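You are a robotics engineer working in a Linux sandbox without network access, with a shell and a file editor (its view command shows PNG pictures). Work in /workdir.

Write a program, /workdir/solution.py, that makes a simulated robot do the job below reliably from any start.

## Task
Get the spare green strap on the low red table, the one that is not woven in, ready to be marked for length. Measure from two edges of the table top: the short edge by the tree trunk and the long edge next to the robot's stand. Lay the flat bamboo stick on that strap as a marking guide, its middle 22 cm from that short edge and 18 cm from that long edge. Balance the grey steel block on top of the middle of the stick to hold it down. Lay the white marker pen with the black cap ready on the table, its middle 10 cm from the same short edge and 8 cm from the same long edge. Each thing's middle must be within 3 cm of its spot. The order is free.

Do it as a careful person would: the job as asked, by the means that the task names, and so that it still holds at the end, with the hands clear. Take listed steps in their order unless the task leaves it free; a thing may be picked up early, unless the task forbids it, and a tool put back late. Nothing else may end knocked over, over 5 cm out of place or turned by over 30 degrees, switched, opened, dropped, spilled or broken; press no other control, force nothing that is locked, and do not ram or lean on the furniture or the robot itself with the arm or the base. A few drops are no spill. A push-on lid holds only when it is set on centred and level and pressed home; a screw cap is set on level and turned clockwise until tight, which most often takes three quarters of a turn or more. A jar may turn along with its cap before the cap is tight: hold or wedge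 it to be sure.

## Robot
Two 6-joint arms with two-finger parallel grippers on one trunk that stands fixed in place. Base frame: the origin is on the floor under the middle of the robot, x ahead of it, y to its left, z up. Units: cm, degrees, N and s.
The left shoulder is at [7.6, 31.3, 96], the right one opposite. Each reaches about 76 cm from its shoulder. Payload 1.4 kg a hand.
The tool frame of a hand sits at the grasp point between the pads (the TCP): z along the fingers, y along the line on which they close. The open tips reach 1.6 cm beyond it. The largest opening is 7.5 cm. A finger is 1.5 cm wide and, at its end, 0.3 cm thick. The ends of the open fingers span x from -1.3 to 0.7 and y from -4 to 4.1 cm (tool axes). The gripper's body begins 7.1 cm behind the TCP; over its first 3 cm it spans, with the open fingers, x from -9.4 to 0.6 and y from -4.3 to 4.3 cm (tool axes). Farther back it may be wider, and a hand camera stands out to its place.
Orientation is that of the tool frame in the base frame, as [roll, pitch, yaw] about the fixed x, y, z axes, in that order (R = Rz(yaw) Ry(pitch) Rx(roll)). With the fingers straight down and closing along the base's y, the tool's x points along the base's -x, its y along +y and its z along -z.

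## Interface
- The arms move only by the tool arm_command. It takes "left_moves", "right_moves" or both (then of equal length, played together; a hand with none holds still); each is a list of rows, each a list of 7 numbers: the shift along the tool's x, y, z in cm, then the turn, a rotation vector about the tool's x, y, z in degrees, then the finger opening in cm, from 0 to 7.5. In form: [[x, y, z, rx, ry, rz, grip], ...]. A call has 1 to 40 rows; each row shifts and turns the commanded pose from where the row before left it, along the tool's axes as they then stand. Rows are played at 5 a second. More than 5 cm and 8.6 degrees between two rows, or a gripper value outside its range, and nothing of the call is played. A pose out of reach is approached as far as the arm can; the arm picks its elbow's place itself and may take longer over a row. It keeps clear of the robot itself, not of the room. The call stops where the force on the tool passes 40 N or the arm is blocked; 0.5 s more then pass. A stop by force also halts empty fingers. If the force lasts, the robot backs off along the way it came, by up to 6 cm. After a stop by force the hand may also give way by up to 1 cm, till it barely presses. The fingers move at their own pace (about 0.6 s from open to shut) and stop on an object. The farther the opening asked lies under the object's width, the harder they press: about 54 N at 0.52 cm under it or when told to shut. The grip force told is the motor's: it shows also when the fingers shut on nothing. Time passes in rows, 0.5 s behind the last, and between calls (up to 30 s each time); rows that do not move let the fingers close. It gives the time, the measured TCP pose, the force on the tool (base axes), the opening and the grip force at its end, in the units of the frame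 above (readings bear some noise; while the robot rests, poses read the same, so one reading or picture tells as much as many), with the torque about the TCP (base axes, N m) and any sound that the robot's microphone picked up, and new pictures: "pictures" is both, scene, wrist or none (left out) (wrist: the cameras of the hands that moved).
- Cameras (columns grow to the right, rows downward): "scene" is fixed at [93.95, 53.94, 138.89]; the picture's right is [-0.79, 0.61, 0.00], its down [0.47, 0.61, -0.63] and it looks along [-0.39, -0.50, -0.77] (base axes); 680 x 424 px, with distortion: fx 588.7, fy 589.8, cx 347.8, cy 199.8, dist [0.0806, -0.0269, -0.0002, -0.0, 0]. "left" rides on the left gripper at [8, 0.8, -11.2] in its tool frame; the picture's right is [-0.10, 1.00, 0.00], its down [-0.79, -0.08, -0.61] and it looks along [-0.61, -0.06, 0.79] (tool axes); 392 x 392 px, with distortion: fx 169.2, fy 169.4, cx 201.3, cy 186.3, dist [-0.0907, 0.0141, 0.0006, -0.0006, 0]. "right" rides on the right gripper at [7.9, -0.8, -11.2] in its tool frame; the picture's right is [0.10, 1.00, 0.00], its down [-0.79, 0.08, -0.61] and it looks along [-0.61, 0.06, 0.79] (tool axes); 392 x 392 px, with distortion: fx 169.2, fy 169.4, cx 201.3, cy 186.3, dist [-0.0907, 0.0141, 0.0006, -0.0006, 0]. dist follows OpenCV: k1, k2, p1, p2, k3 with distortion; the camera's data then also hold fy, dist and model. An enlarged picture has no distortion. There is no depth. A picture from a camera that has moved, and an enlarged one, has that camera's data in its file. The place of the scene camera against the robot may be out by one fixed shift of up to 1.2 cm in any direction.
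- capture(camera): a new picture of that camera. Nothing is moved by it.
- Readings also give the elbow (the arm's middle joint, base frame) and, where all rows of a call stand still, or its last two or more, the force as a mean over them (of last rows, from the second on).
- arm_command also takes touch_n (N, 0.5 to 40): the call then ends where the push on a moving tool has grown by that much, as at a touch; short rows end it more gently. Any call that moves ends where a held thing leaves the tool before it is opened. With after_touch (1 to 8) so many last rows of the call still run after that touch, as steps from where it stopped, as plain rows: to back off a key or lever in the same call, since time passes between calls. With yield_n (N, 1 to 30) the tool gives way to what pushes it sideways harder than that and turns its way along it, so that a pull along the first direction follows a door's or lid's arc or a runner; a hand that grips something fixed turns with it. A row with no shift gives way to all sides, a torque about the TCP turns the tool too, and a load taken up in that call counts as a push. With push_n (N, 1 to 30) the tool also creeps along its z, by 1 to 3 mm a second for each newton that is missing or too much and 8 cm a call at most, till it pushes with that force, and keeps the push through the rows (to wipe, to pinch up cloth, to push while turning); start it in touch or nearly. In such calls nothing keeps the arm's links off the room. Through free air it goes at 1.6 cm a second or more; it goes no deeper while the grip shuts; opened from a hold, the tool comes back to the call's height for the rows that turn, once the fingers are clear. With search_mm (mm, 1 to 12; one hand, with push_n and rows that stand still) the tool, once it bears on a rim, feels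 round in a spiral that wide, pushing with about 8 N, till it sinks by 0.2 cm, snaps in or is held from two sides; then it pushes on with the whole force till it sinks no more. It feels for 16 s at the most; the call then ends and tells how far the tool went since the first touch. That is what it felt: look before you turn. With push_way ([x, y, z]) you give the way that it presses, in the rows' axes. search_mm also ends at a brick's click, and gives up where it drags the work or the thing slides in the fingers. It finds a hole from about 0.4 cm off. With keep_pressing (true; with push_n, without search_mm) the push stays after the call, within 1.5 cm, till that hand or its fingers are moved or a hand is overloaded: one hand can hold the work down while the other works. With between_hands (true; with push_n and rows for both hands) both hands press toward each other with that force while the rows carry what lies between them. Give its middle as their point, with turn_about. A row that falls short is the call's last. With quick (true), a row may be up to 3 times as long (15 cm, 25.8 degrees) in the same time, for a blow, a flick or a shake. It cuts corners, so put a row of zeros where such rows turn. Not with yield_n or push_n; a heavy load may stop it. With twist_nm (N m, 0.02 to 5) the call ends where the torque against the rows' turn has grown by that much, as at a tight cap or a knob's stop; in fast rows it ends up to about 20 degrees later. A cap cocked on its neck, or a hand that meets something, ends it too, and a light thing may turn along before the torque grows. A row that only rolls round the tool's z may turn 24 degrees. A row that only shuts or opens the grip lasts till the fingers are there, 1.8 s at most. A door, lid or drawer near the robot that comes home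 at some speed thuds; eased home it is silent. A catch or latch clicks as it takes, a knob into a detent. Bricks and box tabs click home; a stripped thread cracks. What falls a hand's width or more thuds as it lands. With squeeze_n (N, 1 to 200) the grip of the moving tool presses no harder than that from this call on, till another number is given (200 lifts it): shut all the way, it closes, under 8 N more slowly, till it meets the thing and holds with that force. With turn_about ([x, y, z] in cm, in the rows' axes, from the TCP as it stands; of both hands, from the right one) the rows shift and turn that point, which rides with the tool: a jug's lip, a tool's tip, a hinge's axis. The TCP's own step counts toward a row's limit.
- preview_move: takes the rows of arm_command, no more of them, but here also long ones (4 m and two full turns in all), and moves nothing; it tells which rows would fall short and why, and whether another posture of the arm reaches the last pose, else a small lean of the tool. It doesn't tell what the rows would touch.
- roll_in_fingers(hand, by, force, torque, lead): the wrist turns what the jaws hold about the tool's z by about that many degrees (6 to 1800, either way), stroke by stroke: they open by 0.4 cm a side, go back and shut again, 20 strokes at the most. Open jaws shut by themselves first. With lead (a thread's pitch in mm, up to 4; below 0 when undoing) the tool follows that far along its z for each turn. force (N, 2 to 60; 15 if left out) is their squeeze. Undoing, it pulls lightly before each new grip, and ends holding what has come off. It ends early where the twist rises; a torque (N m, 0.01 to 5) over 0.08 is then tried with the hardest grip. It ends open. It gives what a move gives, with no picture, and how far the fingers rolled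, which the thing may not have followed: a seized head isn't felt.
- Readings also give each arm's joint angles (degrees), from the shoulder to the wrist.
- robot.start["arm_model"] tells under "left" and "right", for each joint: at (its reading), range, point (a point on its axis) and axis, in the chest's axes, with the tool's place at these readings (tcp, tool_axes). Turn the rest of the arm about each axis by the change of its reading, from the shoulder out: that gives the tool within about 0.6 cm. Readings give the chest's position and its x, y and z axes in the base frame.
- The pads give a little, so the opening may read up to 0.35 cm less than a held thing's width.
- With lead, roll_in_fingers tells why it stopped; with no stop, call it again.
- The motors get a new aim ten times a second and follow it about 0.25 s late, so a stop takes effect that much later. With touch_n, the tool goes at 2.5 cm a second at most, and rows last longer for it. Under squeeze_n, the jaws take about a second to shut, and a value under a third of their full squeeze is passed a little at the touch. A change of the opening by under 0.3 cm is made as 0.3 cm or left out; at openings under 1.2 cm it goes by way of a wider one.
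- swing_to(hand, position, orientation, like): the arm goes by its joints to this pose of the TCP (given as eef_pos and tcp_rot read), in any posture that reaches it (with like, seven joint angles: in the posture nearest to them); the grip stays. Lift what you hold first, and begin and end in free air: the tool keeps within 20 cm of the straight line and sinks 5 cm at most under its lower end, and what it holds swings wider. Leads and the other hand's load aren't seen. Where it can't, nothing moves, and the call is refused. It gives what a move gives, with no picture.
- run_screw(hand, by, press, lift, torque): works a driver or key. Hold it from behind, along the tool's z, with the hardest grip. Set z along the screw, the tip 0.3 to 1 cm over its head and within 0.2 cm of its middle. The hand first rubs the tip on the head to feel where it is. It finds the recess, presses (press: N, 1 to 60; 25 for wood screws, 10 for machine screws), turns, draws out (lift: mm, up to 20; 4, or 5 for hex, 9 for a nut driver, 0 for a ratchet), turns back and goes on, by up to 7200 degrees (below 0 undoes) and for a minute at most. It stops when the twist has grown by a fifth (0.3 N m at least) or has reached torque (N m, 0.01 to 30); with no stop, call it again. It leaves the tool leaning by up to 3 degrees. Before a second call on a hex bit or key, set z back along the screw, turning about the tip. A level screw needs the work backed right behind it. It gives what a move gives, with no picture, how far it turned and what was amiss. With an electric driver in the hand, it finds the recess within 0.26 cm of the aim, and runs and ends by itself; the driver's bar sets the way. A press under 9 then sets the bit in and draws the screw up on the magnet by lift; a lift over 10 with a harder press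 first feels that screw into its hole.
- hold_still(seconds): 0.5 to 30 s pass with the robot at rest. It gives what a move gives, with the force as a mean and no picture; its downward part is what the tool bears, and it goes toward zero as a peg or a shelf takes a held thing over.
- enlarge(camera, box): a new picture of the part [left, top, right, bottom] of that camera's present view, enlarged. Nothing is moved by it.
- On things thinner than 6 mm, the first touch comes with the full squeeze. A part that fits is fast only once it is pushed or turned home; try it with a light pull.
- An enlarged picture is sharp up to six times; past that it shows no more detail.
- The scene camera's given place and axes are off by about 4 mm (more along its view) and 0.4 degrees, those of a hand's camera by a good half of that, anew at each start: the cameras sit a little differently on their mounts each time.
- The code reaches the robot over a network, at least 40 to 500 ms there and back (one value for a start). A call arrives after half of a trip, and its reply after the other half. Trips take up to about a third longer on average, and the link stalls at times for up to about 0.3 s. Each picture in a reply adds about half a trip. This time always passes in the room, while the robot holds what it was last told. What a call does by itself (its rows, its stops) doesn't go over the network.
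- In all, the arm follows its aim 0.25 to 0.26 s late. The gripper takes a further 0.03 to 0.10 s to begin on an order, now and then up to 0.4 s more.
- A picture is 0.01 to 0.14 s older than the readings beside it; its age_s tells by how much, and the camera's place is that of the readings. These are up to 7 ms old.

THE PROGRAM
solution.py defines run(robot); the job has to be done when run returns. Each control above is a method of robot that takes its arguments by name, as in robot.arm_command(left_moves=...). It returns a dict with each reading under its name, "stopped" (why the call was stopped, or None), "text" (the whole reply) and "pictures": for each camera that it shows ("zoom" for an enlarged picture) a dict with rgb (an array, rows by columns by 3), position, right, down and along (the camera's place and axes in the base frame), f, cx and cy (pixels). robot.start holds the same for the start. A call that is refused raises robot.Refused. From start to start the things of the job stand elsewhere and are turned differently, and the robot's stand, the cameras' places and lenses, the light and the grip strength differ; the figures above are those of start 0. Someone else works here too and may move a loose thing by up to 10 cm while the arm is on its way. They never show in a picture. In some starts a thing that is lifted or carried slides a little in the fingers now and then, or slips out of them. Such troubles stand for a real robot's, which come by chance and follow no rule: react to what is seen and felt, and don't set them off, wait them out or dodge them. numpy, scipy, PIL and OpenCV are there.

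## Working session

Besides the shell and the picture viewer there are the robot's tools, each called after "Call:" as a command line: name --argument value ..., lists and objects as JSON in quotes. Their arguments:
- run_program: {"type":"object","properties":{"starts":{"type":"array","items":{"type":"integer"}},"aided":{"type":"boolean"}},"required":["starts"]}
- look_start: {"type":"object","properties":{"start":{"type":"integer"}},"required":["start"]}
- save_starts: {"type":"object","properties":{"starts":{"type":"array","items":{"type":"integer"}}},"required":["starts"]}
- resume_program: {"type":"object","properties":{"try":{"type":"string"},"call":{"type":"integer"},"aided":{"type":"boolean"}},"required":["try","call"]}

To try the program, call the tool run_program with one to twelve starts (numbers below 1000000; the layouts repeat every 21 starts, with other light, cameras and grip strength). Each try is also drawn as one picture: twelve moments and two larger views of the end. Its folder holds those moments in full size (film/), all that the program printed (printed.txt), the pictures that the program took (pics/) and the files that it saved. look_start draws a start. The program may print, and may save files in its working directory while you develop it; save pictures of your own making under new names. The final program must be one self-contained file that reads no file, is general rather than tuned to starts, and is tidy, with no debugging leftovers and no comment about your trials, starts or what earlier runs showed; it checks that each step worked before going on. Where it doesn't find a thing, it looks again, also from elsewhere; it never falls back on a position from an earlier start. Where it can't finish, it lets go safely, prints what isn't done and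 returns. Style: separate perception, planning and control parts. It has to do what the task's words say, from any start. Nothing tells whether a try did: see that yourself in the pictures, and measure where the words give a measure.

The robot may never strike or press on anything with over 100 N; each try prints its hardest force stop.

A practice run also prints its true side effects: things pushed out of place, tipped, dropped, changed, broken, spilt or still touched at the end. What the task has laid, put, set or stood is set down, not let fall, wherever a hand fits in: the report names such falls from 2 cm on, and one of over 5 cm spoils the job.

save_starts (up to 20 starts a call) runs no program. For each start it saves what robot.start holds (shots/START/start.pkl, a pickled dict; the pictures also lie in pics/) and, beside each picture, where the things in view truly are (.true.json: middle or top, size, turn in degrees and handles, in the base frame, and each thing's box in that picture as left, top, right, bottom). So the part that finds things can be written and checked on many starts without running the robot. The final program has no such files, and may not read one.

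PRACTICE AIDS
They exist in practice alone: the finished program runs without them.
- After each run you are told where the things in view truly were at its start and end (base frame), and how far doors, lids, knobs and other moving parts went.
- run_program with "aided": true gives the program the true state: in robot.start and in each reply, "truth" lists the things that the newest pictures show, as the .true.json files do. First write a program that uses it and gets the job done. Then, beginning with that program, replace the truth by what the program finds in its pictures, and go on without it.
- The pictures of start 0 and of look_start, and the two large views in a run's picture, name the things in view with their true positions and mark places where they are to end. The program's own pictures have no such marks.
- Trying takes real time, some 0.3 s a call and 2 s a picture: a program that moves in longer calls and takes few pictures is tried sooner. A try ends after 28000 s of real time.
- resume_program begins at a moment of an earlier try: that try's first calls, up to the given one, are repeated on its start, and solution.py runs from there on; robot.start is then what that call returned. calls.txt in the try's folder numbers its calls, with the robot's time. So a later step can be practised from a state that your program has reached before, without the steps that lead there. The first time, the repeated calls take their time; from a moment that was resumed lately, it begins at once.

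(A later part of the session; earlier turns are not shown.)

Call:
run_program --starts '[221,222,223,224,225,226,227,228,229,230]'

```text
start 221: the program ran to its end; ended at 297 s after 153 calls; force stops 0; side effects: none; picture: runs/029_start221/film.png
truly, at the start (base frame, cm): bamboo packing stick middle [62.7, 14.0, 52.3], turned -180.0 degrees; red table top top [55.0, -10.0, 52.0], turned 88.0 degrees; steel weight middle [47.3, -4.8, 53.3], turned 90.0 degrees; marker pen middle [40.4, -31.6, 52.9], turned 90.0 degrees; spare strap on the red table middle [49.5, -0.3, 52.1], its own corners [[36.2, -5.7, 52.0], [60.9, 2.6, 52.1], [73.4, 9.6, 52.3], [24.5, -6.7, 52.4]], 100% lying open; second long strap on the red table middle [58.7, -20.8, 52.1], its own corners [[34.4, -25.6, 52.1], [83.4, -19.1, 52.3], [78.7, -17.9, 52.1], [50.7, -20.5, 52.1]], 100% lying open; fourth long strap on the red table middle [61.1, -16.6, 52.1], its own corners [[37.5, -18.4, 52.1], [84.8, -16.4, 51.9], [84.8, -14.9, 51.9], [37.4, -16.9, 52.1]], 100% lying open; low table middle [55.0, -10.0, 26.0], turned 88.0 degrees; far cross strap on the red table middle [61.8, -23.8, 52.2], its own corners [[63.4, -36.5, 52.0], [62.4, -13.7, 52.2], [59.2, 3.0, 52.2], [60.7, -50.6, 52.7]], 100% lying open; third long strap on the red table middle [64.2, -18.4, 52.6], its own corners [[42.4, -20.6, 52.7], [86.2, -18.8, 52.8], [76.5, -17.0, 52.8], [49.3, -18.3, 52.7]], 100% lying open; first long strap on the red table middle [62.6, -22.0, 52.1], its own corners [[39.7, -25.3, 52.0], [85.7, -20.3, 51.5], [85.6, -18.8, 51.5], [39.5, -23.8, 52.0]], 100% lying open; middle cross strap on the red table middle [64.8, -20.7, 52.1], its own corners [[65.9, -40.3, 52.1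], [64.8, -1.1, 52.3], [63.4, -1.1, 52.3], [64.4, -40.3, 52.1]], 100% lying open; near cross strap on the red table middle [68.0, -17.9, 52.3], its own corners [[70.5, -36.7, 52.1], [67.1, 1.7, 52.2], [64.2, 8.2, 54.1], [69.1, -44.5, 52.9]], 100% lying open
truly, at the end (base frame, cm): bamboo packing stick middle [51.3, -0.6, 52.4], turned -162.0 degrees; red table top top [55.0, -10.0, 52.0], turned 88.0 degrees; steel weight middle [51.3, -0.5, 54.0], turned 18.0 degrees; marker pen middle [41.6, 12.2, 52.9], turned -119.0 degrees; spare strap on the red table middle [49.6, -0.2, 52.1], its own corners [[36.3, -5.6, 52.0], [61.0, 2.6, 52.0], [73.5, 9.6, 52.3], [24.5, -6.5, 52.4]], 100% lying open; second long strap on the red table middle [58.7, -20.8, 52.1], its own corners [[34.4, -25.6, 52.1], [83.4, -19.1, 52.3], [78.7, -17.9, 52.1], [50.7, -20.5, 52.1]], 100% lying open; far cross strap on the red table middle [61.8, -23.8, 52.2], its own corners [[63.4, -36.5, 52.0], [62.4, -13.7, 52.2], [59.3, 3.0, 52.1], [60.7, -50.6, 52.7]], 100% lying open; fourth long strap on the red table middle [61.1, -16.6, 52.1], its own corners [[37.5, -18.4, 52.1], [84.8, -16.4, 51.9], [84.8, -14.9, 51.9], [37.5, -16.9, 52.1]], 100% lying open; first long strap on the red table middle [62.6, -22.0, 52.1], its own corners [[39.7, -25.3, 52.0], [85.7, -20.3, 51.5], [85.6, -18.8, 51.5], [39.5, -23.8, 52.0]], 100% lying open; low table middle [55.0, -10.0, 26.0], turned 88.0 degrees; third long strap on the red table middle [64.2, -18.4, 52.6], its own corners [[42.4, -20.6, 52.7], [86.2, -18.8, 52.8], [76.5, -17.0, 52.8], [49.3, -18.3, 52.7]], 100% lying open; middle cross strap on the red table middle [64.8, -20.7, 52.1], its own corners [[65.9, -40.3, 52.1], [64.8, -1.1, 52.3],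 [63.4, -1.1, 52.3], [64.4, -40.3, 52.1]], 100% lying open; near cross strap on the red table middle [68.0, -17.9, 52.3], its own corners [[70.5, -36.7, 52.1], [67.1, 1.7, 52.2], [64.2, 8.2, 54.1], [69.1, -44.5, 52.9]], 100% lying open
Done: the stick lies on the spare strap, the block is balanced on it and the pen lies ready.

start 222: the program ran to its end; ended at 251 s after 136 calls; force stops 0; side effects: none; picture: runs/029_start222/film.png
truly, at the start (base frame, cm): bamboo packing stick middle [51.4, 10.2, 52.3], turned -180.0 degrees; red table top top [55.0, -15.0, 52.0], turned 88.0 degrees; steel weight middle [38.8, 8.3, 53.2], turned 90.0 degrees; marker pen middle [42.2, -36.6, 52.9], turned 90.0 degrees; spare strap on the red table middle [49.5, -5.3, 52.1], its own corners [[36.2, -10.7, 52.0], [60.9, -2.4, 52.0], [73.4, 4.6, 52.3], [24.5, -11.7, 52.4]], 100% lying open; low table middle [55.0, -15.0, 26.0], turned 88.0 degrees; second long strap on the red table middle [58.7, -25.8, 52.1], its own corners [[34.4, -30.6, 52.1], [83.4, -24.1, 52.3], [78.7, -22.9, 52.1], [50.7, -25.5, 52.1]], 100% lying open; fourth long strap on the red table middle [61.1, -21.6, 52.1], its own corners [[37.5, -23.4, 52.1], [84.8, -21.4, 51.9], [84.8, -19.9, 51.9], [37.4, -21.9, 52.1]], 100% lying open; third long strap on the red table middle [64.2, -23.4, 52.6], its own corners [[42.4, -25.6, 52.7], [86.2, -23.8, 52.8], [76.5, -22.0, 52.8], [49.3, -23.3, 52.7]], 100% lying open; first long strap on the red table middle [62.6, -27.0, 52.1], its own corners [[39.7, -30.3, 52.0], [85.7, -25.3, 51.5], [85.6, -23.8, 51.5], [39.5, -28.8, 52.0]], 100% lying open; far cross strap on the red table middle [61.8, -28.8, 52.2], its own corners [[63.4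, -41.5, 52.0], [62.4, -18.7, 52.2], [59.2, -2.0, 52.2], [60.7, -55.6, 52.7]], 100% lying open; middle cross strap on the red table middle [64.8, -25.7, 52.1], its own corners [[65.9, -45.3, 52.1], [64.8, -6.1, 52.3], [63.4, -6.1, 52.3], [64.4, -45.3, 52.1]], 100% lying open; near cross strap on the red table middle [68.0, -22.9, 52.3], its own corners [[70.5, -41.7, 52.1], [67.1, -3.3, 52.2], [64.2, 3.2, 54.1], [69.1, -49.5, 52.9]], 100% lying open
truly, at the end (base frame, cm): bamboo packing stick middle [51.3, -4.8, 52.4], turned -162.0 degrees; red table top top [55.0, -15.0, 52.0], turned 88.0 degrees; steel weight middle [51.7, -4.6, 54.0], turned 17.0 degrees; marker pen middle [42.3, 7.6, 52.9], turned -121.0 degrees; spare strap on the red table middle [49.6, -5.4, 52.2], its own corners [[36.3, -11.0, 52.2], [60.9, -2.4, 52.0], [73.5, 4.6, 52.3], [24.6, -12.3, 52.8]], 100% lying open; second long strap on the red table middle [58.7, -25.8, 52.1], its own corners [[34.4, -30.6, 52.1], [83.4, -24.1, 52.3], [78.7, -22.9, 52.1], [50.7, -25.5, 52.1]], 100% lying open; far cross strap on the red table middle [61.8, -28.8, 52.2], its own corners [[63.4, -41.5, 52.0], [62.4, -18.7, 52.2], [59.2, -2.0, 52.1], [60.7, -55.6, 52.7]], 100% lying open; fourth long strap on the red table middle [61.1, -21.6, 52.1], its own corners [[37.5, -23.4, 52.1], [84.8, -21.4, 51.9], [84.8, -19.9, 51.9], [37.5, -21.9, 52.1]], 100% lying open; first long strap on the red table middle [62.6, -27.0, 52.1], its own corners [[39.7, -30.3, 52.0], [85.7, -25.3, 51.5], [85.6, -23.8, 51.5], [39.5, -28.8, 52.0]], 100% lying open; low table middle [55.0, -15.0, 26.0], turned 88.0 degrees; third long strap on the red table middle [64.2, -23.4, 52.6], its own corners [[42.4, -25.6, 52.7], [86.2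, -23.8, 52.8], [76.5, -22.0, 52.8], [49.3, -23.3, 52.6]], 100% lying open; middle cross strap on the red table middle [64.8, -25.7, 52.1], its own corners [[65.9, -45.3, 52.1], [64.9, -6.0, 52.3], [63.4, -6.1, 52.3], [64.4, -45.3, 52.1]], 100% lying open; near cross strap on the red table middle [68.0, -22.9, 52.3], its own corners [[70.5, -41.7, 52.1], [67.1, -3.3, 52.2], [64.2, 3.2, 54.1], [69.1, -49.5, 52.9]], 100% lying open
Done: the stick lies on the spare strap, the block is balanced on it and the pen lies ready.

start 223: the program ran to its end; ended at 684 s after 351 calls; force stops 0; side effects: none; picture: runs/029_start223/film.png
truly, at the start (base frame, cm): bamboo packing stick middle [42.0, 14.4, 52.3], turned 180.0 degrees; red table top top [55.0, -15.0, 52.0], turned 88.0 degrees; steel weight middle [45.7, -1.3, 53.3], turned 90.0 degrees; marker pen middle [55.6, -38.2, 52.9], turned 90.0 degrees; spare strap on the red table middle [49.5, -5.3, 52.1], its own corners [[36.2, -10.7, 52.0], [60.9, -2.4, 52.1], [73.4, 4.6, 52.3], [24.5, -11.7, 52.4]], 100% lying open; second long strap on the red table middle [58.7, -25.8, 52.1], its own corners [[34.4, -30.6, 52.1], [83.4, -24.1, 52.3], [78.7, -22.9, 52.1], [50.7, -25.5, 52.1]], 100% lying open; fourth long strap on the red table middle [61.1, -21.6, 52.1], its own corners [[37.5, -23.4, 52.1], [84.8, -21.4, 51.9], [84.8, -19.9, 51.9], [37.4, -21.9, 52.1]], 100% lying open; low table middle [55.0, -15.0, 26.0], turned 88.0 degrees; far cross strap on the red table middle [61.8, -28.8, 52.2], its own corners [[63.4, -41.5, 52.0], [62.4, -18.7, 52.2], [59.2, -2.0, 52.2], [60.7, -55.6, 52.7]], 100% lying open; first long strap on the red table middle [62.6, -27.0, 52.1], its own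 corners [[39.7, -30.3, 52.0], [85.7, -25.3, 51.5], [85.6, -23.8, 51.5], [39.5, -28.8, 52.0]], 100% lying open; third long strap on the red table middle [64.2, -23.4, 52.6], its own corners [[42.4, -25.6, 52.7], [86.2, -23.8, 52.8], [76.5, -22.0, 52.8], [49.3, -23.3, 52.7]], 100% lying open; middle cross strap on the red table middle [64.8, -25.7, 52.1], its own corners [[65.9, -45.3, 52.1], [64.8, -6.1, 52.3], [63.4, -6.1, 52.3], [64.4, -45.3, 52.1]], 100% lying open; near cross strap on the red table middle [68.0, -22.9, 52.3], its own corners [[70.5, -41.7, 52.1], [67.1, -3.3, 52.2], [64.2, 3.2, 54.1], [69.1, -49.5, 52.9]], 100% lying open
truly, at the end (base frame, cm): bamboo packing stick middle [51.3, -4.8, 52.4], turned 21.0 degrees; red table top top [55.0, -15.0, 52.0], turned 88.0 degrees; steel weight middle [51.3, -4.6, 54.0], turned 21.0 degrees; marker pen middle [41.7, 6.5, 52.9], turned -121.0 degrees; spare strap on the red table middle [50.3, -4.1, 52.1], its own corners [[37.2, -10.2, 52.0], [61.5, -0.8, 52.0], [73.7, 6.8, 52.3], [25.5, -11.7, 52.4]], 100% lying open; second long strap on the red table middle [58.6, -25.1, 52.1], its own corners [[34.3, -29.9, 52.1], [83.3, -23.4, 52.2], [78.6, -22.2, 52.1], [50.6, -24.8, 52.1]], 100% lying open; far cross strap on the red table middle [61.7, -28.0, 52.2], its own corners [[63.3, -40.6, 52.0], [62.3, -17.8, 52.2], [59.0, -1.2, 52.1], [60.6, -54.7, 52.7]], 100% lying open; fourth long strap on the red table middle [61.0, -20.8, 52.1], its own corners [[37.4, -22.8, 52.1], [84.7, -20.6, 51.9], [84.7, -19.1, 51.9], [37.3, -21.3, 52.1]], 100% lying open; first long strap on the red table middle [62.5, -26.2, 52.1], its own corners [[39.6, -29.5, 52.0], [85.6, -24.6, 51.4], [85.5, -23.1, 51.4], [39.4,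 -28.0, 52.0]], 100% lying open; low table middle [55.0, -15.0, 26.0], turned 88.0 degrees; third long strap on the red table middle [64.1, -22.6, 52.6], its own corners [[42.3, -24.9, 52.6], [86.1, -23.1, 52.8], [76.4, -21.3, 52.8], [49.2, -22.6, 52.6]], 100% lying open; middle cross strap on the red table middle [64.7, -25.0, 52.1], its own corners [[65.8, -44.6, 52.1], [64.7, -5.3, 52.3], [63.2, -5.4, 52.3], [64.3, -44.6, 52.1]], 100% lying open; near cross strap on the red table middle [67.9, -22.2, 52.3], its own corners [[70.4, -40.9, 52.1], [67.0, -2.6, 52.2], [64.2, 3.9, 54.1], [69.0, -48.7, 52.9]], 100% lying open
Looking again: the fingers did not shut on the stick
Looking again: stopped in row 9 (right hand): the arm was blocked; the commanded pose is now the measured one
Looking again: the stick is not where it was
Done: the stick lies on the spare strap, the block is balanced on it and the pen lies ready.

start 224: the program ran to its end; ended at 329 s after 178 calls; force stops 0; side effects: none; picture: runs/029_start224/film.png
truly, at the start (base frame, cm): bamboo packing stick middle [68.1, 16.4, 52.3], turned 180.0 degrees; red table top top [60.0, -10.0, 52.0], turned 88.0 degrees; steel weight middle [52.8, 2.8, 53.3], turned 90.0 degrees; marker pen middle [58.2, -36.1, 52.9], turned 90.0 degrees; spare strap on the red table middle [54.5, -0.3, 52.1], its own corners [[41.2, -5.7, 52.0], [65.9, 2.6, 52.1], [78.4, 9.6, 52.3], [29.5, -6.7, 52.4]], 100% lying open; low table middle [60.0, -10.0, 26.0], turned 88.0 degrees; second long strap on the red table middle [63.7, -20.8, 52.1], its own corners [[39.4, -25.6, 52.1], [88.4, -19.1, 52.3], [83.7, -17.9, 52.1], [55.7, -20.5, 52.1]], 100% lying open; fourth long strap on the red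 table middle [66.1, -16.6, 52.1], its own corners [[42.5, -18.4, 52.1], [89.8, -16.4, 51.9], [89.8, -14.9, 51.9], [42.4, -16.9, 52.1]], 100% lying open; far cross strap on the red table middle [66.8, -23.8, 52.2], its own corners [[68.4, -36.5, 52.0], [67.4, -13.7, 52.2], [64.2, 3.0, 52.2], [65.7, -50.6, 52.7]], 100% lying open; first long strap on the red table middle [67.6, -22.0, 52.1], its own corners [[44.7, -25.3, 52.0], [90.7, -20.3, 51.5], [90.6, -18.8, 51.5], [44.5, -23.8, 52.0]], 100% lying open; third long strap on the red table middle [69.2, -18.4, 52.6], its own corners [[47.4, -20.6, 52.7], [91.2, -18.8, 52.8], [81.5, -17.0, 52.8], [54.3, -18.3, 52.7]], 100% lying open; middle cross strap on the red table middle [69.8, -20.7, 52.1], its own corners [[70.9, -40.3, 52.1], [69.8, -1.1, 52.3], [68.4, -1.1, 52.3], [69.4, -40.3, 52.1]], 100% lying open; near cross strap on the red table middle [73.0, -17.9, 52.3], its own corners [[75.5, -36.7, 52.1], [72.1, 1.7, 52.2], [69.2, 8.2, 54.1], [74.1, -44.5, 52.9]], 100% lying open
truly, at the end (base frame, cm): bamboo packing stick middle [57.6, 0.2, 52.4], turned -162.0 degrees; red table top top [60.0, -10.0, 52.0], turned 88.0 degrees; steel weight middle [57.4, 0.3, 54.0], turned 18.0 degrees; marker pen middle [47.2, 12.4, 53.0], turned -122.0 degrees; spare strap on the red table middle [54.8, -0.2, 52.1], its own corners [[41.4, -5.5, 52.0], [66.2, 2.5, 52.0], [78.8, 9.4, 52.3], [29.7, -6.2, 52.4]], 100% lying open; second long strap on the red table middle [63.7, -20.8, 52.1], its own corners [[39.4, -25.6, 52.1], [88.4, -19.1, 52.3], [83.7, -17.9, 52.1], [55.7, -20.5, 52.1]], 100% lying open; far cross strap on the red table middle [66.8, -23.8, 52.2], its own corners [[68.3, -36.5, 52.0], [67.5, -13.7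, 52.2], [64.4, 3.0, 52.1], [65.5, -50.6, 52.7]], 100% lying open; fourth long strap on the red table middle [66.1, -16.6, 52.1], its own corners [[42.5, -18.4, 52.1], [89.8, -16.4, 51.9], [89.8, -14.9, 51.9], [42.5, -16.9, 52.1]], 100% lying open; first long strap on the red table middle [67.6, -22.0, 52.1], its own corners [[44.7, -25.3, 52.0], [90.7, -20.3, 51.5], [90.6, -18.8, 51.5], [44.5, -23.8, 52.0]], 100% lying open; low table middle [60.0, -10.0, 26.0], turned 88.0 degrees; third long strap on the red table middle [69.2, -18.4, 52.6], its own corners [[47.4, -20.6, 52.7], [91.2, -18.9, 52.8], [81.5, -17.1, 52.8], [54.3, -18.3, 52.7]], 100% lying open; middle cross strap on the red table middle [69.8, -20.7, 52.1], its own corners [[70.9, -40.4, 52.1], [69.9, -1.1, 52.3], [68.4, -1.1, 52.3], [69.4, -40.3, 52.1]], 100% lying open; near cross strap on the red table middle [73.0, -17.9, 52.3], its own corners [[75.5, -36.7, 52.1], [72.1, 1.7, 52.2], [69.3, 8.1, 54.1], [74.1, -44.5, 52.9]], 100% lying open
Looking again: the pen is not where it was
Done: the stick lies on the spare strap, the block is balanced on it and the pen lies ready.

start 225: the program ran to its end; ended at 252 s after 140 calls; force stops 0; side effects: none; picture: runs/029_start225/film.png
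truly, at the start (base frame, cm): bamboo packing stick middle [61.0, 4.7, 52.3], turned -180.0 degrees; red table top top [55.0, -20.0, 52.0], turned 88.0 degrees; steel weight middle [39.3, -0.4, 53.2], turned 90.0 degrees; marker pen middle [44.2, -39.0, 53.0], turned 90.0 degrees; spare strap on the red table middle [49.5, -10.3, 52.1], its own corners [[36.2, -15.7, 52.0], [60.9, -7.4, 52.0], [73.4, -0.4, 52.3], [24.5, -16.7, 52.4]], 100% lying open; low table middle [55.0, -20.0, 26.0], turned 88.0 degrees; second long strap on the red table middle [58.7, -30.8, 52.1], its own corners [[34.4, -35.6, 52.2], [83.4, -29.1, 52.3], [78.7, -27.9, 52.1], [50.7, -30.5, 52.1]], 100% lying open; fourth long strap on the red table middle [61.1, -26.6, 52.1], its own corners [[37.5, -28.4, 52.1], [84.8, -26.4, 51.9], [84.8, -24.9, 51.9], [37.4, -26.9, 52.1]], 100% lying open; third long strap on the red table middle [64.2, -28.4, 52.6], its own corners [[42.4, -30.6, 52.7], [86.2, -28.8, 52.8], [76.5, -27.0, 52.8], [49.3, -28.3, 52.7]], 100% lying open; first long strap on the red table middle [62.6, -32.0, 52.1], its own corners [[39.7, -35.3, 52.0], [85.7, -30.3, 51.5], [85.6, -28.8, 51.5], [39.5, -33.8, 52.0]], 100% lying open; far cross strap on the red table middle [61.8, -33.8, 52.2], its own corners [[63.4, -46.5, 52.0], [62.4, -23.7, 52.2], [59.2, -7.0, 52.2], [60.7, -60.6, 52.7]], 100% lying open; middle cross strap on the red table middle [64.8, -30.7, 52.1], its own corners [[65.9, -50.3, 52.1], [64.8, -11.1, 52.3], [63.4, -11.1, 52.3], [64.4, -50.3, 52.1]], 100% lying open; near cross strap on the red table middle [68.0, -27.9, 52.3], its own corners [[70.5, -46.7, 52.1], [67.1, -8.3, 52.2], [64.2, -1.8, 54.1], [69.1, -54.5, 52.9]], 100% lying open
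truly, at the end (base frame, cm): bamboo packing stick middle [51.4, -10.0, 52.4], turned 19.0 degrees; red table top top [55.0, -20.0, 52.0], turned 88.0 degrees; steel weight middle [51.3, -10.0, 54.0], turned 17.0 degrees; marker pen middle [41.7, 1.7, 52.9], turned 58.0 degrees; spare strap on the red table middle [49.5, -10.3, 52.1], its own corners [[36.2, -15.7, 52.0], [60.9, -7.6, 52.0], [73.5, -0.6, 52.3], [24.4, -16.5, 52.4]], 100% lying open; second long strap on the red table middle [58.7, -30.8, 52.1], its own corners [[34.4, -35.6, 52.1], [83.4, -29.1, 52.3], [78.7, -27.9, 52.1], [50.7, -30.5, 52.1]], 100% lying open; far cross strap on the red table middle [61.8, -33.8, 52.2], its own corners [[63.4, -46.5, 52.0], [62.4, -23.7, 52.2], [59.2, -7.0, 52.1], [60.7, -60.6, 52.7]], 100% lying open; fourth long strap on the red table middle [61.1, -26.6, 52.1], its own corners [[37.5, -28.4, 52.1], [84.8, -26.4, 51.9], [84.8, -24.9, 51.9], [37.4, -26.9, 52.1]], 100% lying open; first long strap on the red table middle [62.6, -32.0, 52.1], its own corners [[39.7, -35.3, 52.0], [85.7, -30.3, 51.5], [85.6, -28.8, 51.5], [39.5, -33.8, 52.0]], 100% lying open; low table middle [55.0, -20.0, 26.0], turned 88.0 degrees; third long strap on the red table middle [64.2, -28.4, 52.6], its own corners [[42.4, -30.6, 52.7], [86.2, -28.8, 52.8], [76.5, -27.0, 52.8], [49.3, -28.3, 52.7]], 100% lying open; middle cross strap on the red table middle [64.8, -30.7, 52.1], its own corners [[65.9, -50.3, 52.1], [64.8, -11.1, 52.3], [63.3, -11.1, 52.3], [64.4, -50.3, 52.1]], 100% lying open; near cross strap on the red table middle [68.0, -27.9, 52.3], its own corners [[70.5, -46.7, 52.1], [67.1, -8.3, 52.2], [64.2, -1.8, 54.1], [69.1, -54.5, 52.9]], 100% lying open
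Done: the stick lies on the spare strap, the block is balanced on it and the pen lies ready.

start 226: the program ran to its end; ended at 258 s after 142 calls; force stops 0; side effects: none; picture: runs/029_start226/film.png
truly, at the start (base frame, cm): bamboo packing stick middle [55.8, 13.6, 52.3], turned -180.0 degrees; red table top top [50.0, -15.0, 52.0], turned 88.0 degrees; steel weight middle [36.8, -2.3, 53.3], turned 90.0 degrees; marker pen middle [32.2, -40.3, 52.9], turned 90.0 degrees; spare strap on the red table middle [44.5, -5.3, 52.1], its own corners [[31.2, -10.7, 52.1], [55.9, -2.4, 52.1], [68.4, 4.6, 52.3], [19.5, -11.7, 52.4]], 100% lying open; second long strap on the red table middle [53.7, -25.8, 52.1], its own corners [[29.4, -30.6, 52.1], [78.4, -24.1, 52.3], [73.7, -22.9, 52.1], [45.7, -25.5, 52.1]], 100% lying open; low table middle [50.0, -15.0, 26.0], turned 88.0 degrees; fourth long strap on the red table middle [56.1, -21.5, 52.1], its own corners [[32.5, -23.4, 52.1], [79.8, -21.3, 51.9], [79.8, -19.8, 51.9], [32.5, -21.9, 52.1]], 100% lying open; third long strap on the red table middle [59.2, -23.3, 52.6], its own corners [[37.4, -25.6, 52.7], [81.2, -23.8, 52.8], [71.5, -22.0, 52.8], [44.3, -23.3, 52.7]], 100% lying open; first long strap on the red table middle [57.6, -26.9, 52.1], its own corners [[34.7, -30.3, 52.0], [80.7, -25.3, 51.5], [80.6, -23.8, 51.5], [34.6, -28.8, 52.0]], 100% lying open; far cross strap on the red table middle [56.8, -28.8, 52.2], its own corners [[58.4, -41.5, 52.0], [57.4, -18.7, 52.2], [54.2, -2.0, 52.2], [55.7, -55.6, 52.7]], 100% lying open; middle cross strap on the red table middle [59.8, -25.7, 52.1], its own corners [[60.9, -45.3, 52.1], [59.9, -6.0, 52.3], [58.4, -6.1, 52.3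], [59.4, -45.3, 52.1]], 100% lying open; near cross strap on the red table middle [63.0, -22.9, 52.3], its own corners [[65.5, -41.6, 52.1], [62.1, -3.3, 52.2], [59.2, 3.2, 54.1], [64.1, -49.5, 52.9]], 100% lying open
truly, at the end (base frame, cm): bamboo packing stick middle [46.7, -5.2, 52.4], turned -161.0 degrees; red table top top [50.0, -15.0, 52.0], turned 88.0 degrees; steel weight middle [46.7, -5.0, 54.0], turned 20.0 degrees; marker pen middle [36.7, 6.4, 52.9], turned -121.0 degrees; spare strap on the red table middle [44.7, -5.2, 52.1], its own corners [[31.4, -10.5, 52.0], [56.1, -2.4, 52.0], [68.7, 4.5, 52.3], [19.6, -11.4, 52.4]], 100% lying open; second long strap on the red table middle [53.7, -25.8, 52.1], its own corners [[29.4, -30.6, 52.1], [78.4, -24.1, 52.3], [73.7, -22.9, 52.1], [45.7, -25.5, 52.1]], 100% lying open; far cross strap on the red table middle [56.9, -28.8, 52.2], its own corners [[58.4, -41.5, 52.0], [57.5, -18.7, 52.2], [54.4, -2.0, 52.1], [55.7, -55.6, 52.7]], 100% lying open; fourth long strap on the red table middle [56.1, -21.5, 52.1], its own corners [[32.5, -23.4, 52.1], [79.8, -21.3, 51.9], [79.8, -19.8, 51.9], [32.5, -21.9, 52.1]], 100% lying open; first long strap on the red table middle [57.6, -26.9, 52.1], its own corners [[34.7, -30.3, 52.0], [80.7, -25.3, 51.5], [80.6, -23.8, 51.5], [34.6, -28.8, 52.0]], 100% lying open; low table middle [50.0, -15.0, 26.0], turned 88.0 degrees; third long strap on the red table middle [59.2, -23.3, 52.6], its own corners [[37.4, -25.6, 52.7], [81.2, -23.8, 52.8], [71.5, -22.0, 52.8], [44.3, -23.3, 52.7]], 100% lying open; middle cross strap on the red table middle [59.8, -25.7, 52.1], its own corners [[60.9, -45.3, 52.1], [59.9, -6.0, 52.3], [58.4, -6.1, 52.3], [59.4, -45.3, 52.1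]], 100% lying open; near cross strap on the red table middle [63.0, -22.9, 52.3], its own corners [[65.5, -41.6, 52.1], [62.1, -3.3, 52.2], [59.2, 3.2, 54.1], [64.1, -49.5, 52.9]], 100% lying open
Done: the stick lies on the spare strap, the block is balanced on it and the pen lies ready.

start 227: the program ran to its end; ended at 235 s after 143 calls; force stops 0; side effects: none; picture: runs/029_start227/film.png
truly, at the start (base frame, cm): bamboo packing stick middle [65.0, 15.9, 52.3], turned 180.0 degrees; red table top top [50.0, -10.0, 52.0], turned 88.0 degrees; steel weight middle [35.5, 1.7, 53.3], turned 90.0 degrees; marker pen middle [32.9, -27.1, 53.0], turned 90.0 degrees; spare strap on the red table middle [44.5, -0.3, 52.1], its own corners [[31.2, -5.7, 52.1], [55.9, 2.6, 52.1], [68.4, 9.6, 52.3], [19.5, -6.7, 52.5]], 100% lying open; second long strap on the red table middle [53.7, -20.8, 52.1], its own corners [[29.4, -25.6, 52.0], [78.4, -19.1, 52.3], [73.7, -17.9, 52.1], [45.7, -20.5, 52.1]], 100% lying open; fourth long strap on the red table middle [56.1, -16.6, 52.1], its own corners [[32.5, -18.4, 52.1], [79.8, -16.4, 51.9], [79.8, -14.9, 51.9], [32.4, -16.9, 52.1]], 100% lying open; low table middle [50.0, -10.0, 26.0], turned 88.0 degrees; far cross strap on the red table middle [56.8, -23.8, 52.2], its own corners [[58.4, -36.5, 52.0], [57.4, -13.7, 52.2], [54.2, 3.0, 52.2], [55.7, -50.6, 52.7]], 100% lying open; first long strap on the red table middle [57.6, -22.0, 52.1], its own corners [[34.7, -25.3, 52.0], [80.7, -20.3, 51.5], [80.6, -18.8, 51.5], [34.5, -23.8, 52.0]], 100% lying open; third long strap on the red table middle [59.2, -18.4, 52.6], its own corners [[37.4, -20.6, 52.7], [81.2, -18.8, 52.8], [71.5,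 -17.0, 52.8], [44.3, -18.3, 52.7]], 100% lying open; middle cross strap on the red table middle [59.8, -20.7, 52.1], its own corners [[60.9, -40.3, 52.1], [59.8, -1.1, 52.3], [58.4, -1.1, 52.3], [59.4, -40.3, 52.1]], 100% lying open; near cross strap on the red table middle [63.0, -17.9, 52.3], its own corners [[65.5, -36.7, 52.1], [62.1, 1.7, 52.2], [59.2, 8.2, 54.1], [64.1, -44.5, 52.9]], 100% lying open
truly, at the end (base frame, cm): bamboo packing stick middle [46.6, 0.0, 52.4], turned -161.0 degrees; red table top top [50.0, -10.0, 52.0], turned 88.0 degrees; steel weight middle [46.7, 0.3, 54.0], turned 17.0 degrees; marker pen middle [37.0, 12.0, 52.9], turned 58.0 degrees; spare strap on the red table middle [44.6, -0.4, 52.1], its own corners [[31.4, -5.9, 52.0], [56.0, 2.6, 52.0], [68.5, 9.5, 52.3], [19.6, -7.1, 52.4]], 100% lying open; second long strap on the red table middle [53.7, -20.8, 52.1], its own corners [[29.4, -25.6, 52.1], [78.4, -19.1, 52.3], [73.7, -17.9, 52.1], [45.7, -20.5, 52.1]], 100% lying open; far cross strap on the red table middle [56.8, -23.8, 52.2], its own corners [[58.4, -36.5, 52.0], [57.4, -13.7, 52.2], [54.1, 3.0, 52.1], [55.7, -50.6, 52.7]], 100% lying open; fourth long strap on the red table middle [56.1, -16.6, 52.1], its own corners [[32.5, -18.4, 52.1], [79.8, -16.4, 51.9], [79.8, -14.9, 51.9], [32.4, -16.9, 52.1]], 100% lying open; first long strap on the red table middle [57.6, -22.0, 52.1], its own corners [[34.7, -25.3, 52.0], [80.7, -20.3, 51.5], [80.6, -18.8, 51.5], [34.5, -23.8, 52.0]], 100% lying open; third long strap on the red table middle [59.2, -18.4, 52.6], its own corners [[37.4, -20.6, 52.7], [81.2, -18.8, 52.8], [71.5, -17.0, 52.8], [44.3, -18.3, 52.7]], 100% lying open; low table middle [50.0, -10.0, 26.0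], turned 88.0 degrees; middle cross strap on the red table middle [59.8, -20.7, 52.1], its own corners [[60.9, -40.3, 52.1], [59.8, -1.1, 52.3], [58.4, -1.1, 52.3], [59.4, -40.3, 52.1]], 100% lying open; near cross strap on the red table middle [63.0, -17.9, 52.3], its own corners [[65.5, -36.7, 52.1], [62.1, 1.7, 52.2], [59.2, 8.2, 54.1], [64.1, -44.5, 52.9]], 100% lying open
Done: the stick lies on the spare strap, the block is balanced on it and the pen lies ready.

start 228: the program ran to its end; ended at 278 s after 141 calls; force stops 0; side effects: none; picture: runs/029_start228/film.png
truly, at the start (base frame, cm): bamboo packing stick middle [66.2, 10.9, 52.3], turned -180.0 degrees; red table top top [55.0, -15.0, 52.0], turned 88.0 degrees; steel weight middle [44.7, 11.6, 53.2], turned 90.0 degrees; marker pen middle [38.3, -31.1, 53.0], turned 90.0 degrees; spare strap on the red table middle [49.5, -5.3, 52.1], its own corners [[36.2, -10.7, 52.0], [60.9, -2.4, 52.0], [73.4, 4.6, 52.3], [24.5, -11.7, 52.4]], 100% lying open; low table middle [55.0, -15.0, 26.0], turned 88.0 degrees; second long strap on the red table middle [58.7, -25.8, 52.1], its own corners [[34.4, -30.6, 52.0], [83.4, -24.1, 52.3], [78.7, -22.9, 52.1], [50.7, -25.5, 52.1]], 100% lying open; fourth long strap on the red table middle [61.1, -21.5, 52.1], its own corners [[37.5, -23.4, 52.1], [84.8, -21.3, 51.9], [84.8, -19.8, 51.9], [37.5, -21.9, 52.1]], 100% lying open; far cross strap on the red table middle [61.8, -28.8, 52.2], its own corners [[63.4, -41.5, 52.0], [62.4, -18.7, 52.2], [59.2, -2.0, 52.2], [60.7, -55.5, 52.7]], 100% lying open; first long strap on the red table middle [62.6, -26.9, 52.1], its own corners [[39.7, -30.3, 52.0], [85.7, -25.3, 51.5],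 [85.6, -23.8, 51.5], [39.6, -28.8, 52.0]], 100% lying open; third long strap on the red table middle [64.2, -23.3, 52.6], its own corners [[42.4, -25.6, 52.7], [86.2, -23.8, 52.8], [76.5, -22.0, 52.8], [49.3, -23.3, 52.7]], 100% lying open; middle cross strap on the red table middle [64.8, -25.7, 52.1], its own corners [[65.9, -45.3, 52.1], [64.9, -6.0, 52.3], [63.4, -6.1, 52.3], [64.4, -45.3, 52.1]], 100% lying open; near cross strap on the red table middle [68.0, -22.9, 52.3], its own corners [[70.5, -41.6, 52.1], [67.1, -3.3, 52.2], [64.2, 3.2, 54.1], [69.1, -49.4, 52.9]], 100% lying open
truly, at the end (base frame, cm): bamboo packing stick middle [51.6, -5.3, 52.4], turned -161.0 degrees; red table top top [55.0, -15.0, 52.0], turned 88.0 degrees; steel weight middle [52.2, -4.9, 54.0], turned 19.0 degrees; marker pen middle [41.9, 7.0, 52.9], turned 59.0 degrees; spare strap on the red table middle [49.6, -5.2, 52.1], its own corners [[36.3, -10.6, 52.0], [61.0, -2.4, 52.0], [73.5, 4.6, 52.3], [24.5, -11.6, 52.4]], 100% lying open; second long strap on the red table middle [58.7, -25.8, 52.1], its own corners [[34.4, -30.6, 52.1], [83.4, -24.1, 52.3], [78.7, -22.9, 52.1], [50.7, -25.5, 52.1]], 100% lying open; far cross strap on the red table middle [61.8, -28.8, 52.2], its own corners [[63.4, -41.5, 52.0], [62.4, -18.7, 52.2], [59.3, -2.0, 52.1], [60.7, -55.5, 52.7]], 100% lying open; fourth long strap on the red table middle [61.1, -21.5, 52.1], its own corners [[37.5, -23.4, 52.1], [84.8, -21.3, 51.9], [84.8, -19.8, 51.9], [37.5, -21.9, 52.1]], 100% lying open; first long strap on the red table middle [62.6, -26.9, 52.1], its own corners [[39.7, -30.2, 52.0], [85.7, -25.3, 51.5], [85.6, -23.8, 51.5], [39.6, -28.8, 52.0]], 100% lying open; low table middle [55.0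, -15.0, 26.0], turned 88.0 degrees; third long strap on the red table middle [64.2, -23.3, 52.6], its own corners [[42.4, -25.5, 52.7], [86.2, -23.8, 52.8], [76.5, -22.0, 52.8], [49.3, -23.3, 52.7]], 100% lying open; middle cross strap on the red table middle [64.8, -25.7, 52.1], its own corners [[65.9, -45.3, 52.1], [64.9, -6.0, 52.3], [63.4, -6.1, 52.3], [64.4, -45.3, 52.1]], 100% lying open; near cross strap on the red table middle [68.0, -22.9, 52.3], its own corners [[70.5, -41.6, 52.1], [67.1, -3.3, 52.2], [64.2, 3.2, 54.1], [69.1, -49.4, 52.9]], 100% lying open
Done: the stick lies on the spare strap, the block is balanced on it and the pen lies ready.

start 229: the program ran to its end; ended at 287 s after 137 calls; force stops 0; side effects: none; picture: runs/029_start229/film.png
truly, at the start (base frame, cm): bamboo packing stick middle [58.1, 8.3, 52.3], turned -180.0 degrees; red table top top [50.0, -20.0, 52.0], turned 88.0 degrees; steel weight middle [33.7, 0.6, 53.2], turned 90.0 degrees; marker pen middle [44.5, -39.3, 52.9], turned 90.0 degrees; spare strap on the red table middle [44.5, -10.3, 52.1], its own corners [[31.2, -15.7, 52.0], [55.9, -7.4, 52.0], [68.4, -0.4, 52.3], [19.5, -16.7, 52.4]], 100% lying open; low table middle [50.0, -20.0, 26.0], turned 88.0 degrees; fourth long strap on the red table middle [56.1, -26.5, 52.1], its own corners [[32.5, -28.4, 52.1], [79.8, -26.3, 51.9], [79.8, -24.8, 51.9], [32.5, -26.9, 52.1]], 100% lying open; second long strap on the red table middle [53.7, -30.8, 52.1], its own corners [[29.4, -35.6, 52.1], [78.4, -29.1, 52.3], [73.7, -27.9, 52.1], [45.7, -30.5, 52.1]], 100% lying open; third long strap on the red table middle [59.2, -28.3, 52.6], its own corners [[37.4, -30.6, 52.7], [81.2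, -28.8, 52.8], [71.5, -27.0, 52.8], [44.3, -28.3, 52.7]], 100% lying open; first long strap on the red table middle [57.6, -31.9, 52.1], its own corners [[34.7, -35.3, 52.0], [80.7, -30.3, 51.5], [80.6, -28.8, 51.5], [34.6, -33.8, 52.0]], 100% lying open; far cross strap on the red table middle [56.8, -33.8, 52.2], its own corners [[58.4, -46.5, 52.0], [57.4, -23.7, 52.2], [54.2, -7.0, 52.2], [55.7, -60.6, 52.7]], 100% lying open; middle cross strap on the red table middle [59.8, -30.7, 52.1], its own corners [[60.9, -50.3, 52.1], [59.9, -11.0, 52.3], [58.4, -11.1, 52.3], [59.4, -50.3, 52.1]], 100% lying open; near cross strap on the red table middle [63.0, -27.9, 52.3], its own corners [[65.5, -46.6, 52.1], [62.1, -8.3, 52.2], [59.2, -1.8, 54.1], [64.1, -54.5, 52.9]], 100% lying open
truly, at the end (base frame, cm): bamboo packing stick middle [46.6, -9.9, 52.4], turned -161.0 degrees; red table top top [50.0, -20.0, 52.0], turned 88.0 degrees; steel weight middle [46.7, -9.8, 54.0], turned 18.0 degrees; marker pen middle [36.4, 1.3, 52.9], turned -122.0 degrees; spare strap on the red table middle [44.7, -10.2, 52.1], its own corners [[31.4, -15.5, 52.0], [56.1, -7.4, 52.0], [68.7, -0.4, 52.3], [19.7, -16.4, 52.4]], 100% lying open; second long strap on the red table middle [53.7, -30.8, 52.1], its own corners [[29.4, -35.6, 52.1], [78.4, -29.1, 52.3], [73.7, -27.9, 52.1], [45.7, -30.5, 52.1]], 100% lying open; far cross strap on the red table middle [56.9, -33.8, 52.2], its own corners [[58.4, -46.5, 52.0], [57.5, -23.7, 52.3], [54.5, -7.0, 52.1], [55.6, -60.5, 52.7]], 100% lying open; fourth long strap on the red table middle [56.1, -26.5, 52.1], its own corners [[32.5, -28.4, 52.1], [79.8, -26.3, 51.9], [79.8, -24.8, 51.9], [32.5, -26.9, 52.1]], 100% lying open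; first long strap on the red table middle [57.6, -31.9, 52.1], its own corners [[34.7, -35.2, 52.0], [80.7, -30.3, 51.5], [80.6, -28.8, 51.5], [34.6, -33.8, 52.0]], 100% lying open; low table middle [50.0, -20.0, 26.0], turned 88.0 degrees; third long strap on the red table middle [59.3, -28.3, 52.6], its own corners [[37.4, -30.5, 52.6], [81.2, -28.8, 52.8], [71.5, -27.0, 52.8], [44.3, -28.3, 52.6]], 100% lying open; middle cross strap on the red table middle [59.8, -30.7, 52.1], its own corners [[60.9, -50.3, 52.1], [59.9, -11.0, 52.3], [58.4, -11.1, 52.3], [59.4, -50.3, 52.1]], 100% lying open; near cross strap on the red table middle [63.0, -27.9, 52.3], its own corners [[65.5, -46.6, 52.1], [62.1, -8.3, 52.2], [59.3, -1.8, 54.1], [64.1, -54.5, 52.9]], 100% lying open
Done: the stick lies on the spare strap, the block is balanced on it and the pen lies ready.

start 230: the program ran to its end; ended at 298 s after 174 calls; force stops 0; side effects: none; picture: runs/029_start230/film.png
truly, at the start (base frame, cm): bamboo packing stick middle [63.1, 11.8, 52.3], turned -180.0 degrees; red table top top [60.0, -15.0, 52.0], turned 88.0 degrees; steel weight middle [49.7, -11.8, 53.3], turned 90.0 degrees; marker pen middle [54.1, -38.9, 52.9], turned 90.0 degrees; second long strap on the red table middle [63.7, -25.8, 52.1], its own corners [[39.4, -30.6, 52.1], [88.4, -24.1, 52.3], [83.7, -22.9, 52.1], [55.7, -25.5, 52.1]], 100% lying open; spare strap on the red table middle [54.5, -5.3, 52.1], its own corners [[41.2, -10.7, 52.0], [65.9, -2.4, 52.1], [78.4, 4.6, 52.3], [29.5, -11.7, 52.4]], 100% lying open; low table middle [60.0, -15.0, 26.0], turned 88.0 degrees; fourth long strap on the red table middle [66.1, -21.6, 52.1], its own corners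 [[42.5, -23.4, 52.1], [89.8, -21.4, 51.9], [89.8, -19.9, 51.9], [42.4, -21.9, 52.1]], 100% lying open; far cross strap on the red table middle [66.8, -28.8, 52.2], its own corners [[68.4, -41.5, 52.0], [67.4, -18.7, 52.2], [64.2, -2.0, 52.2], [65.7, -55.6, 52.7]], 100% lying open; first long strap on the red table middle [67.6, -27.0, 52.1], its own corners [[44.7, -30.3, 52.0], [90.7, -25.3, 51.5], [90.6, -23.8, 51.5], [44.5, -28.8, 52.0]], 100% lying open; third long strap on the red table middle [69.2, -23.4, 52.6], its own corners [[47.4, -25.6, 52.7], [91.2, -23.8, 52.8], [81.5, -22.0, 52.8], [54.3, -23.3, 52.7]], 100% lying open; middle cross strap on the red table middle [69.8, -25.7, 52.1], its own corners [[70.9, -45.3, 52.1], [69.8, -6.1, 52.3], [68.4, -6.1, 52.3], [69.4, -45.3, 52.1]], 100% lying open; near cross strap on the red table middle [73.0, -22.9, 52.3], its own corners [[75.5, -41.7, 52.1], [72.1, -3.3, 52.2], [69.2, 3.2, 54.1], [74.1, -49.5, 52.9]], 100% lying open
truly, at the end (base frame, cm): bamboo packing stick middle [56.6, -5.2, 52.4], turned -162.0 degrees; red table top top [60.0, -15.0, 52.0], turned 88.0 degrees; steel weight middle [57.2, -5.1, 54.0], turned 19.0 degrees; marker pen middle [47.5, 7.6, 52.9], turned -121.0 degrees; spare strap on the red table middle [54.7, -5.2, 52.2], its own corners [[41.4, -10.6, 52.3], [66.2, -2.5, 52.0], [78.7, 4.5, 52.3], [29.7, -11.4, 53.2]], 100% lying open; second long strap on the red table middle [63.7, -25.8, 52.1], its own corners [[39.4, -30.6, 52.1], [88.4, -24.1, 52.3], [83.7, -22.9, 52.1], [55.7, -25.5, 52.1]], 100% lying open; far cross strap on the red table middle [66.9, -28.8, 52.2], its own corners [[68.4, -41.5, 52.0], [67.4, -18.7, 52.2], [64.4, -2.0, 52.1], [65.7, -55.6, 52.7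]], 100% lying open; fourth long strap on the red table middle [66.1, -21.6, 52.1], its own corners [[42.5, -23.4, 52.1], [89.8, -21.4, 51.9], [89.8, -19.9, 51.9], [42.4, -21.9, 52.1]], 100% lying open; first long strap on the red table middle [67.6, -27.0, 52.1], its own corners [[44.7, -30.3, 52.0], [90.7, -25.3, 51.5], [90.6, -23.8, 51.5], [44.5, -28.8, 52.0]], 100% lying open; low table middle [60.0, -15.0, 26.0], turned 88.0 degrees; third long strap on the red table middle [69.2, -23.4, 52.6], its own corners [[47.4, -25.6, 52.7], [91.2, -23.8, 52.8], [81.5, -22.0, 52.8], [54.3, -23.3, 52.7]], 100% lying open; middle cross strap on the red table middle [69.8, -25.7, 52.1], its own corners [[70.9, -45.3, 52.1], [69.8, -6.1, 52.3], [68.4, -6.1, 52.3], [69.4, -45.3, 52.1]], 100% lying open; near cross strap on the red table middle [73.0, -22.9, 52.3], its own corners [[75.5, -41.7, 52.1], [72.1, -3.3, 52.2], [69.2, 3.2, 54.1], [74.1, -49.5, 52.9]], 100% lying open
Done: the stick lies on the spare strap, the block is balanced on it and the pen lies ready.
```

View /workdir/runs/029_start223/film.png

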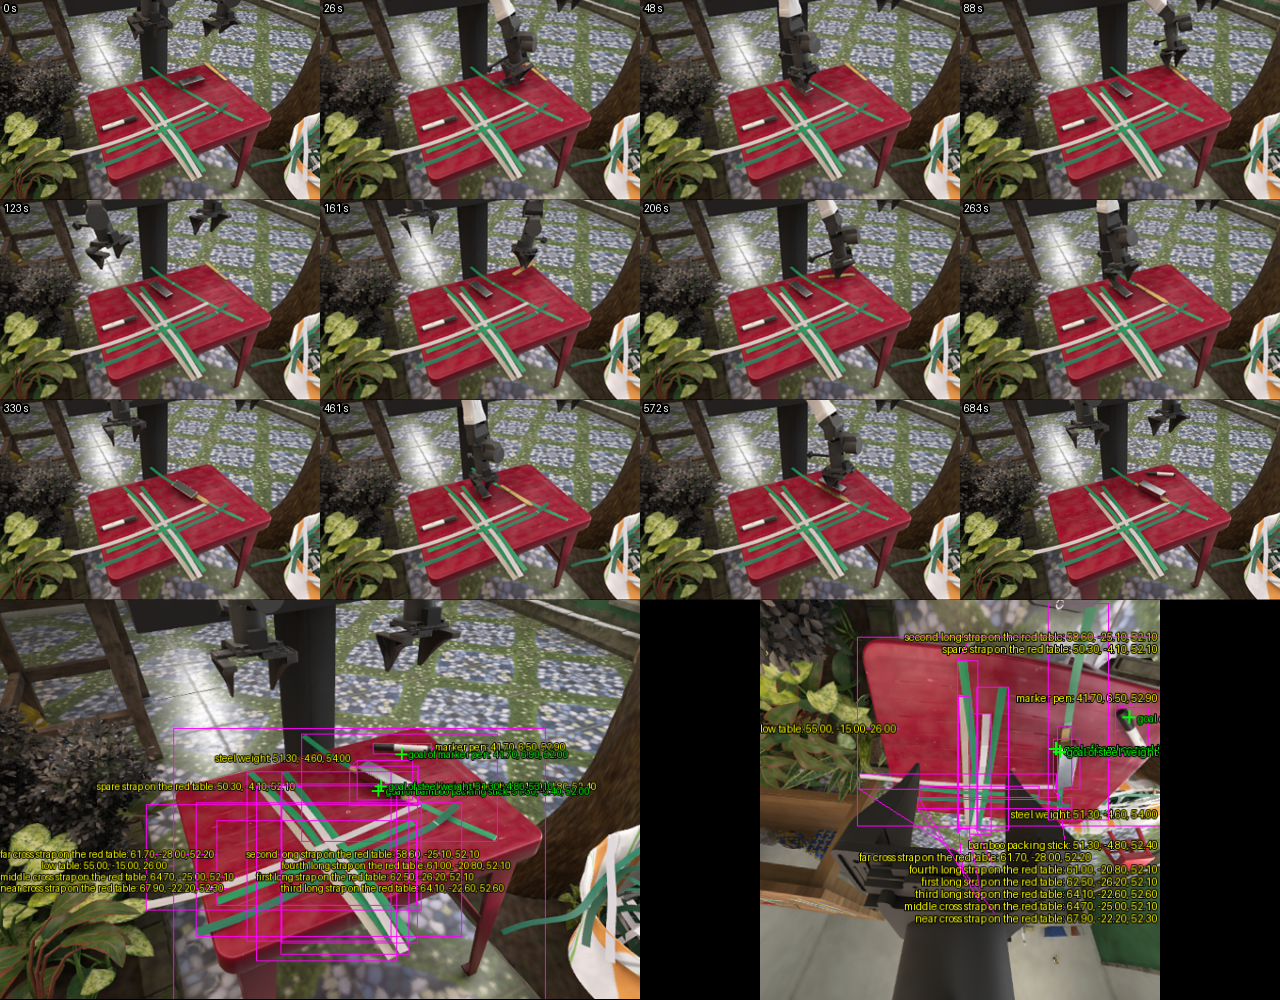

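```bash
cd /workdir/runs/029_start223; cp /workdir/solution.py /workdir/dev/solution_v21.py; ls pics | grep png | sed 's/.png//' | tr '\n' ' '; echo; head -3 calls.txt | cut -c1-250; ls film
```

```text
000_left 000_right 000_scene 003_left 005_right 009_right 012_right 027_right 034_right 050_left 051_right 055_right 058_right 070_left 071_right 075_left 076_right 080_left 082_left 098_left 104_left 113_left 114_right 118_right 120_right 132_right 134_right 135_right 142_left 143_right 147_left 148_right 151_right 154_right 165_right 167_right 169_right 173_right 175_right 177_right 180_right 198_left 199_right 202_left 203_right 207_right 209_right 218_right 226_right 231_right 237_right 248_left 249_right 252_right 254_right 264_right 270_right 282_left 283_right 286_right 289_right 297_right 303_right 307_right 314_left 315_right 318_left 319_right 323_right 325_right 335_right 342_right 348_right 354_left 355_right 359_left 360_right 363_right 365_right 381_right 386_right 397_left 398_right 
1 2.8 s arm_command
2 4.8 s arm_command
3 5.1 s capture
00_0s.png
01_26s.png
02_48s.png
03_88s.png
04_123s.png
05_161s.png
06_206s.png
07_263s.png
08_330s.png
09_461s.png
10_572s.png
11_684s.png
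```

```bash
cd /workdir/dev && cat > mont3.py <<'E'
import sys,cv2,numpy as np,glob
P=f'../runs/{sys.argv[1]}/pics/'; ims=[]
for n in sys.argv[2:]:
    f=glob.glob(P+f'{int(n):03d}_*.png')[0]; im=cv2.imread(f)[:300]; cv2.putText(im,f.split('/')[-1][:-4],(4,16),0,0.55,(0,255,255),2); ims.append(im)
while len(ims)%4: ims.append(ims[0]*0)
cv2.imwrite('w.png',np.vstack([np.hstack(ims[i:i+4]) for i in range(0,len(ims),4)]))
E
python3 mont3.py 029_start223 114 118 120 132 134 135 143 148 151 154 165 167 169 173 175 177 180 198 199 203; sed -n '52,72p;128,185p' ../runs/029_start223/calls.txt | awk '{printf "%s:%s%s ", $1,$2,($4=="arm_command"?"":"("$4")")}'
```

```text
52:116.3 53:116.5(capture) 54:117.7(capture) 55:122.8 56:125.0 57:125.2(capture) 58:126.4(capture) 59:133.7 60:136.6 61:136.8(capture) 62:140.3 63:140.6(capture) 64:143.5 65:145.5 66:149.0 67:150.0 68:152.0 69:152.9 70:154.9 71:156.8 72:158.8 128:273.3 129:275.1 130:276.8 131:278.8 132:280.9 133:282.9 134:283.1(capture) 135:286.2 136:286.5(capture) 137:289.8 138:290.0(capture) 139:293.5 140:295.5 141:295.7(capture) 142:299.1 143:299.3(capture) 144:302.5 145:302.7(capture) 146:306.1 147:308.0 148:308.3(capture) 149:312.6 150:313.5 151:314.5 152:315.4 153:316.4 154:317.4 155:318.3 156:319.2 157:320.2 158:322.2 159:323.9 160:325.9 161:329.0 162:330.0(swing_to) 163:333.4 164:333.6(capture) 165:334.8(capture) 166:339.9 167:342.0 168:342.3(capture) 169:343.4(capture) 170:349.6 171:353.4 172:353.6(capture) 173:356.8 174:357.0(capture) 175:360.5 176:362.5 177:365.0 178:367.4 179:369.7 180:370.6 181:372.4 182:372.7(capture) 183:375.7 184:376.6 185:377.6 
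```

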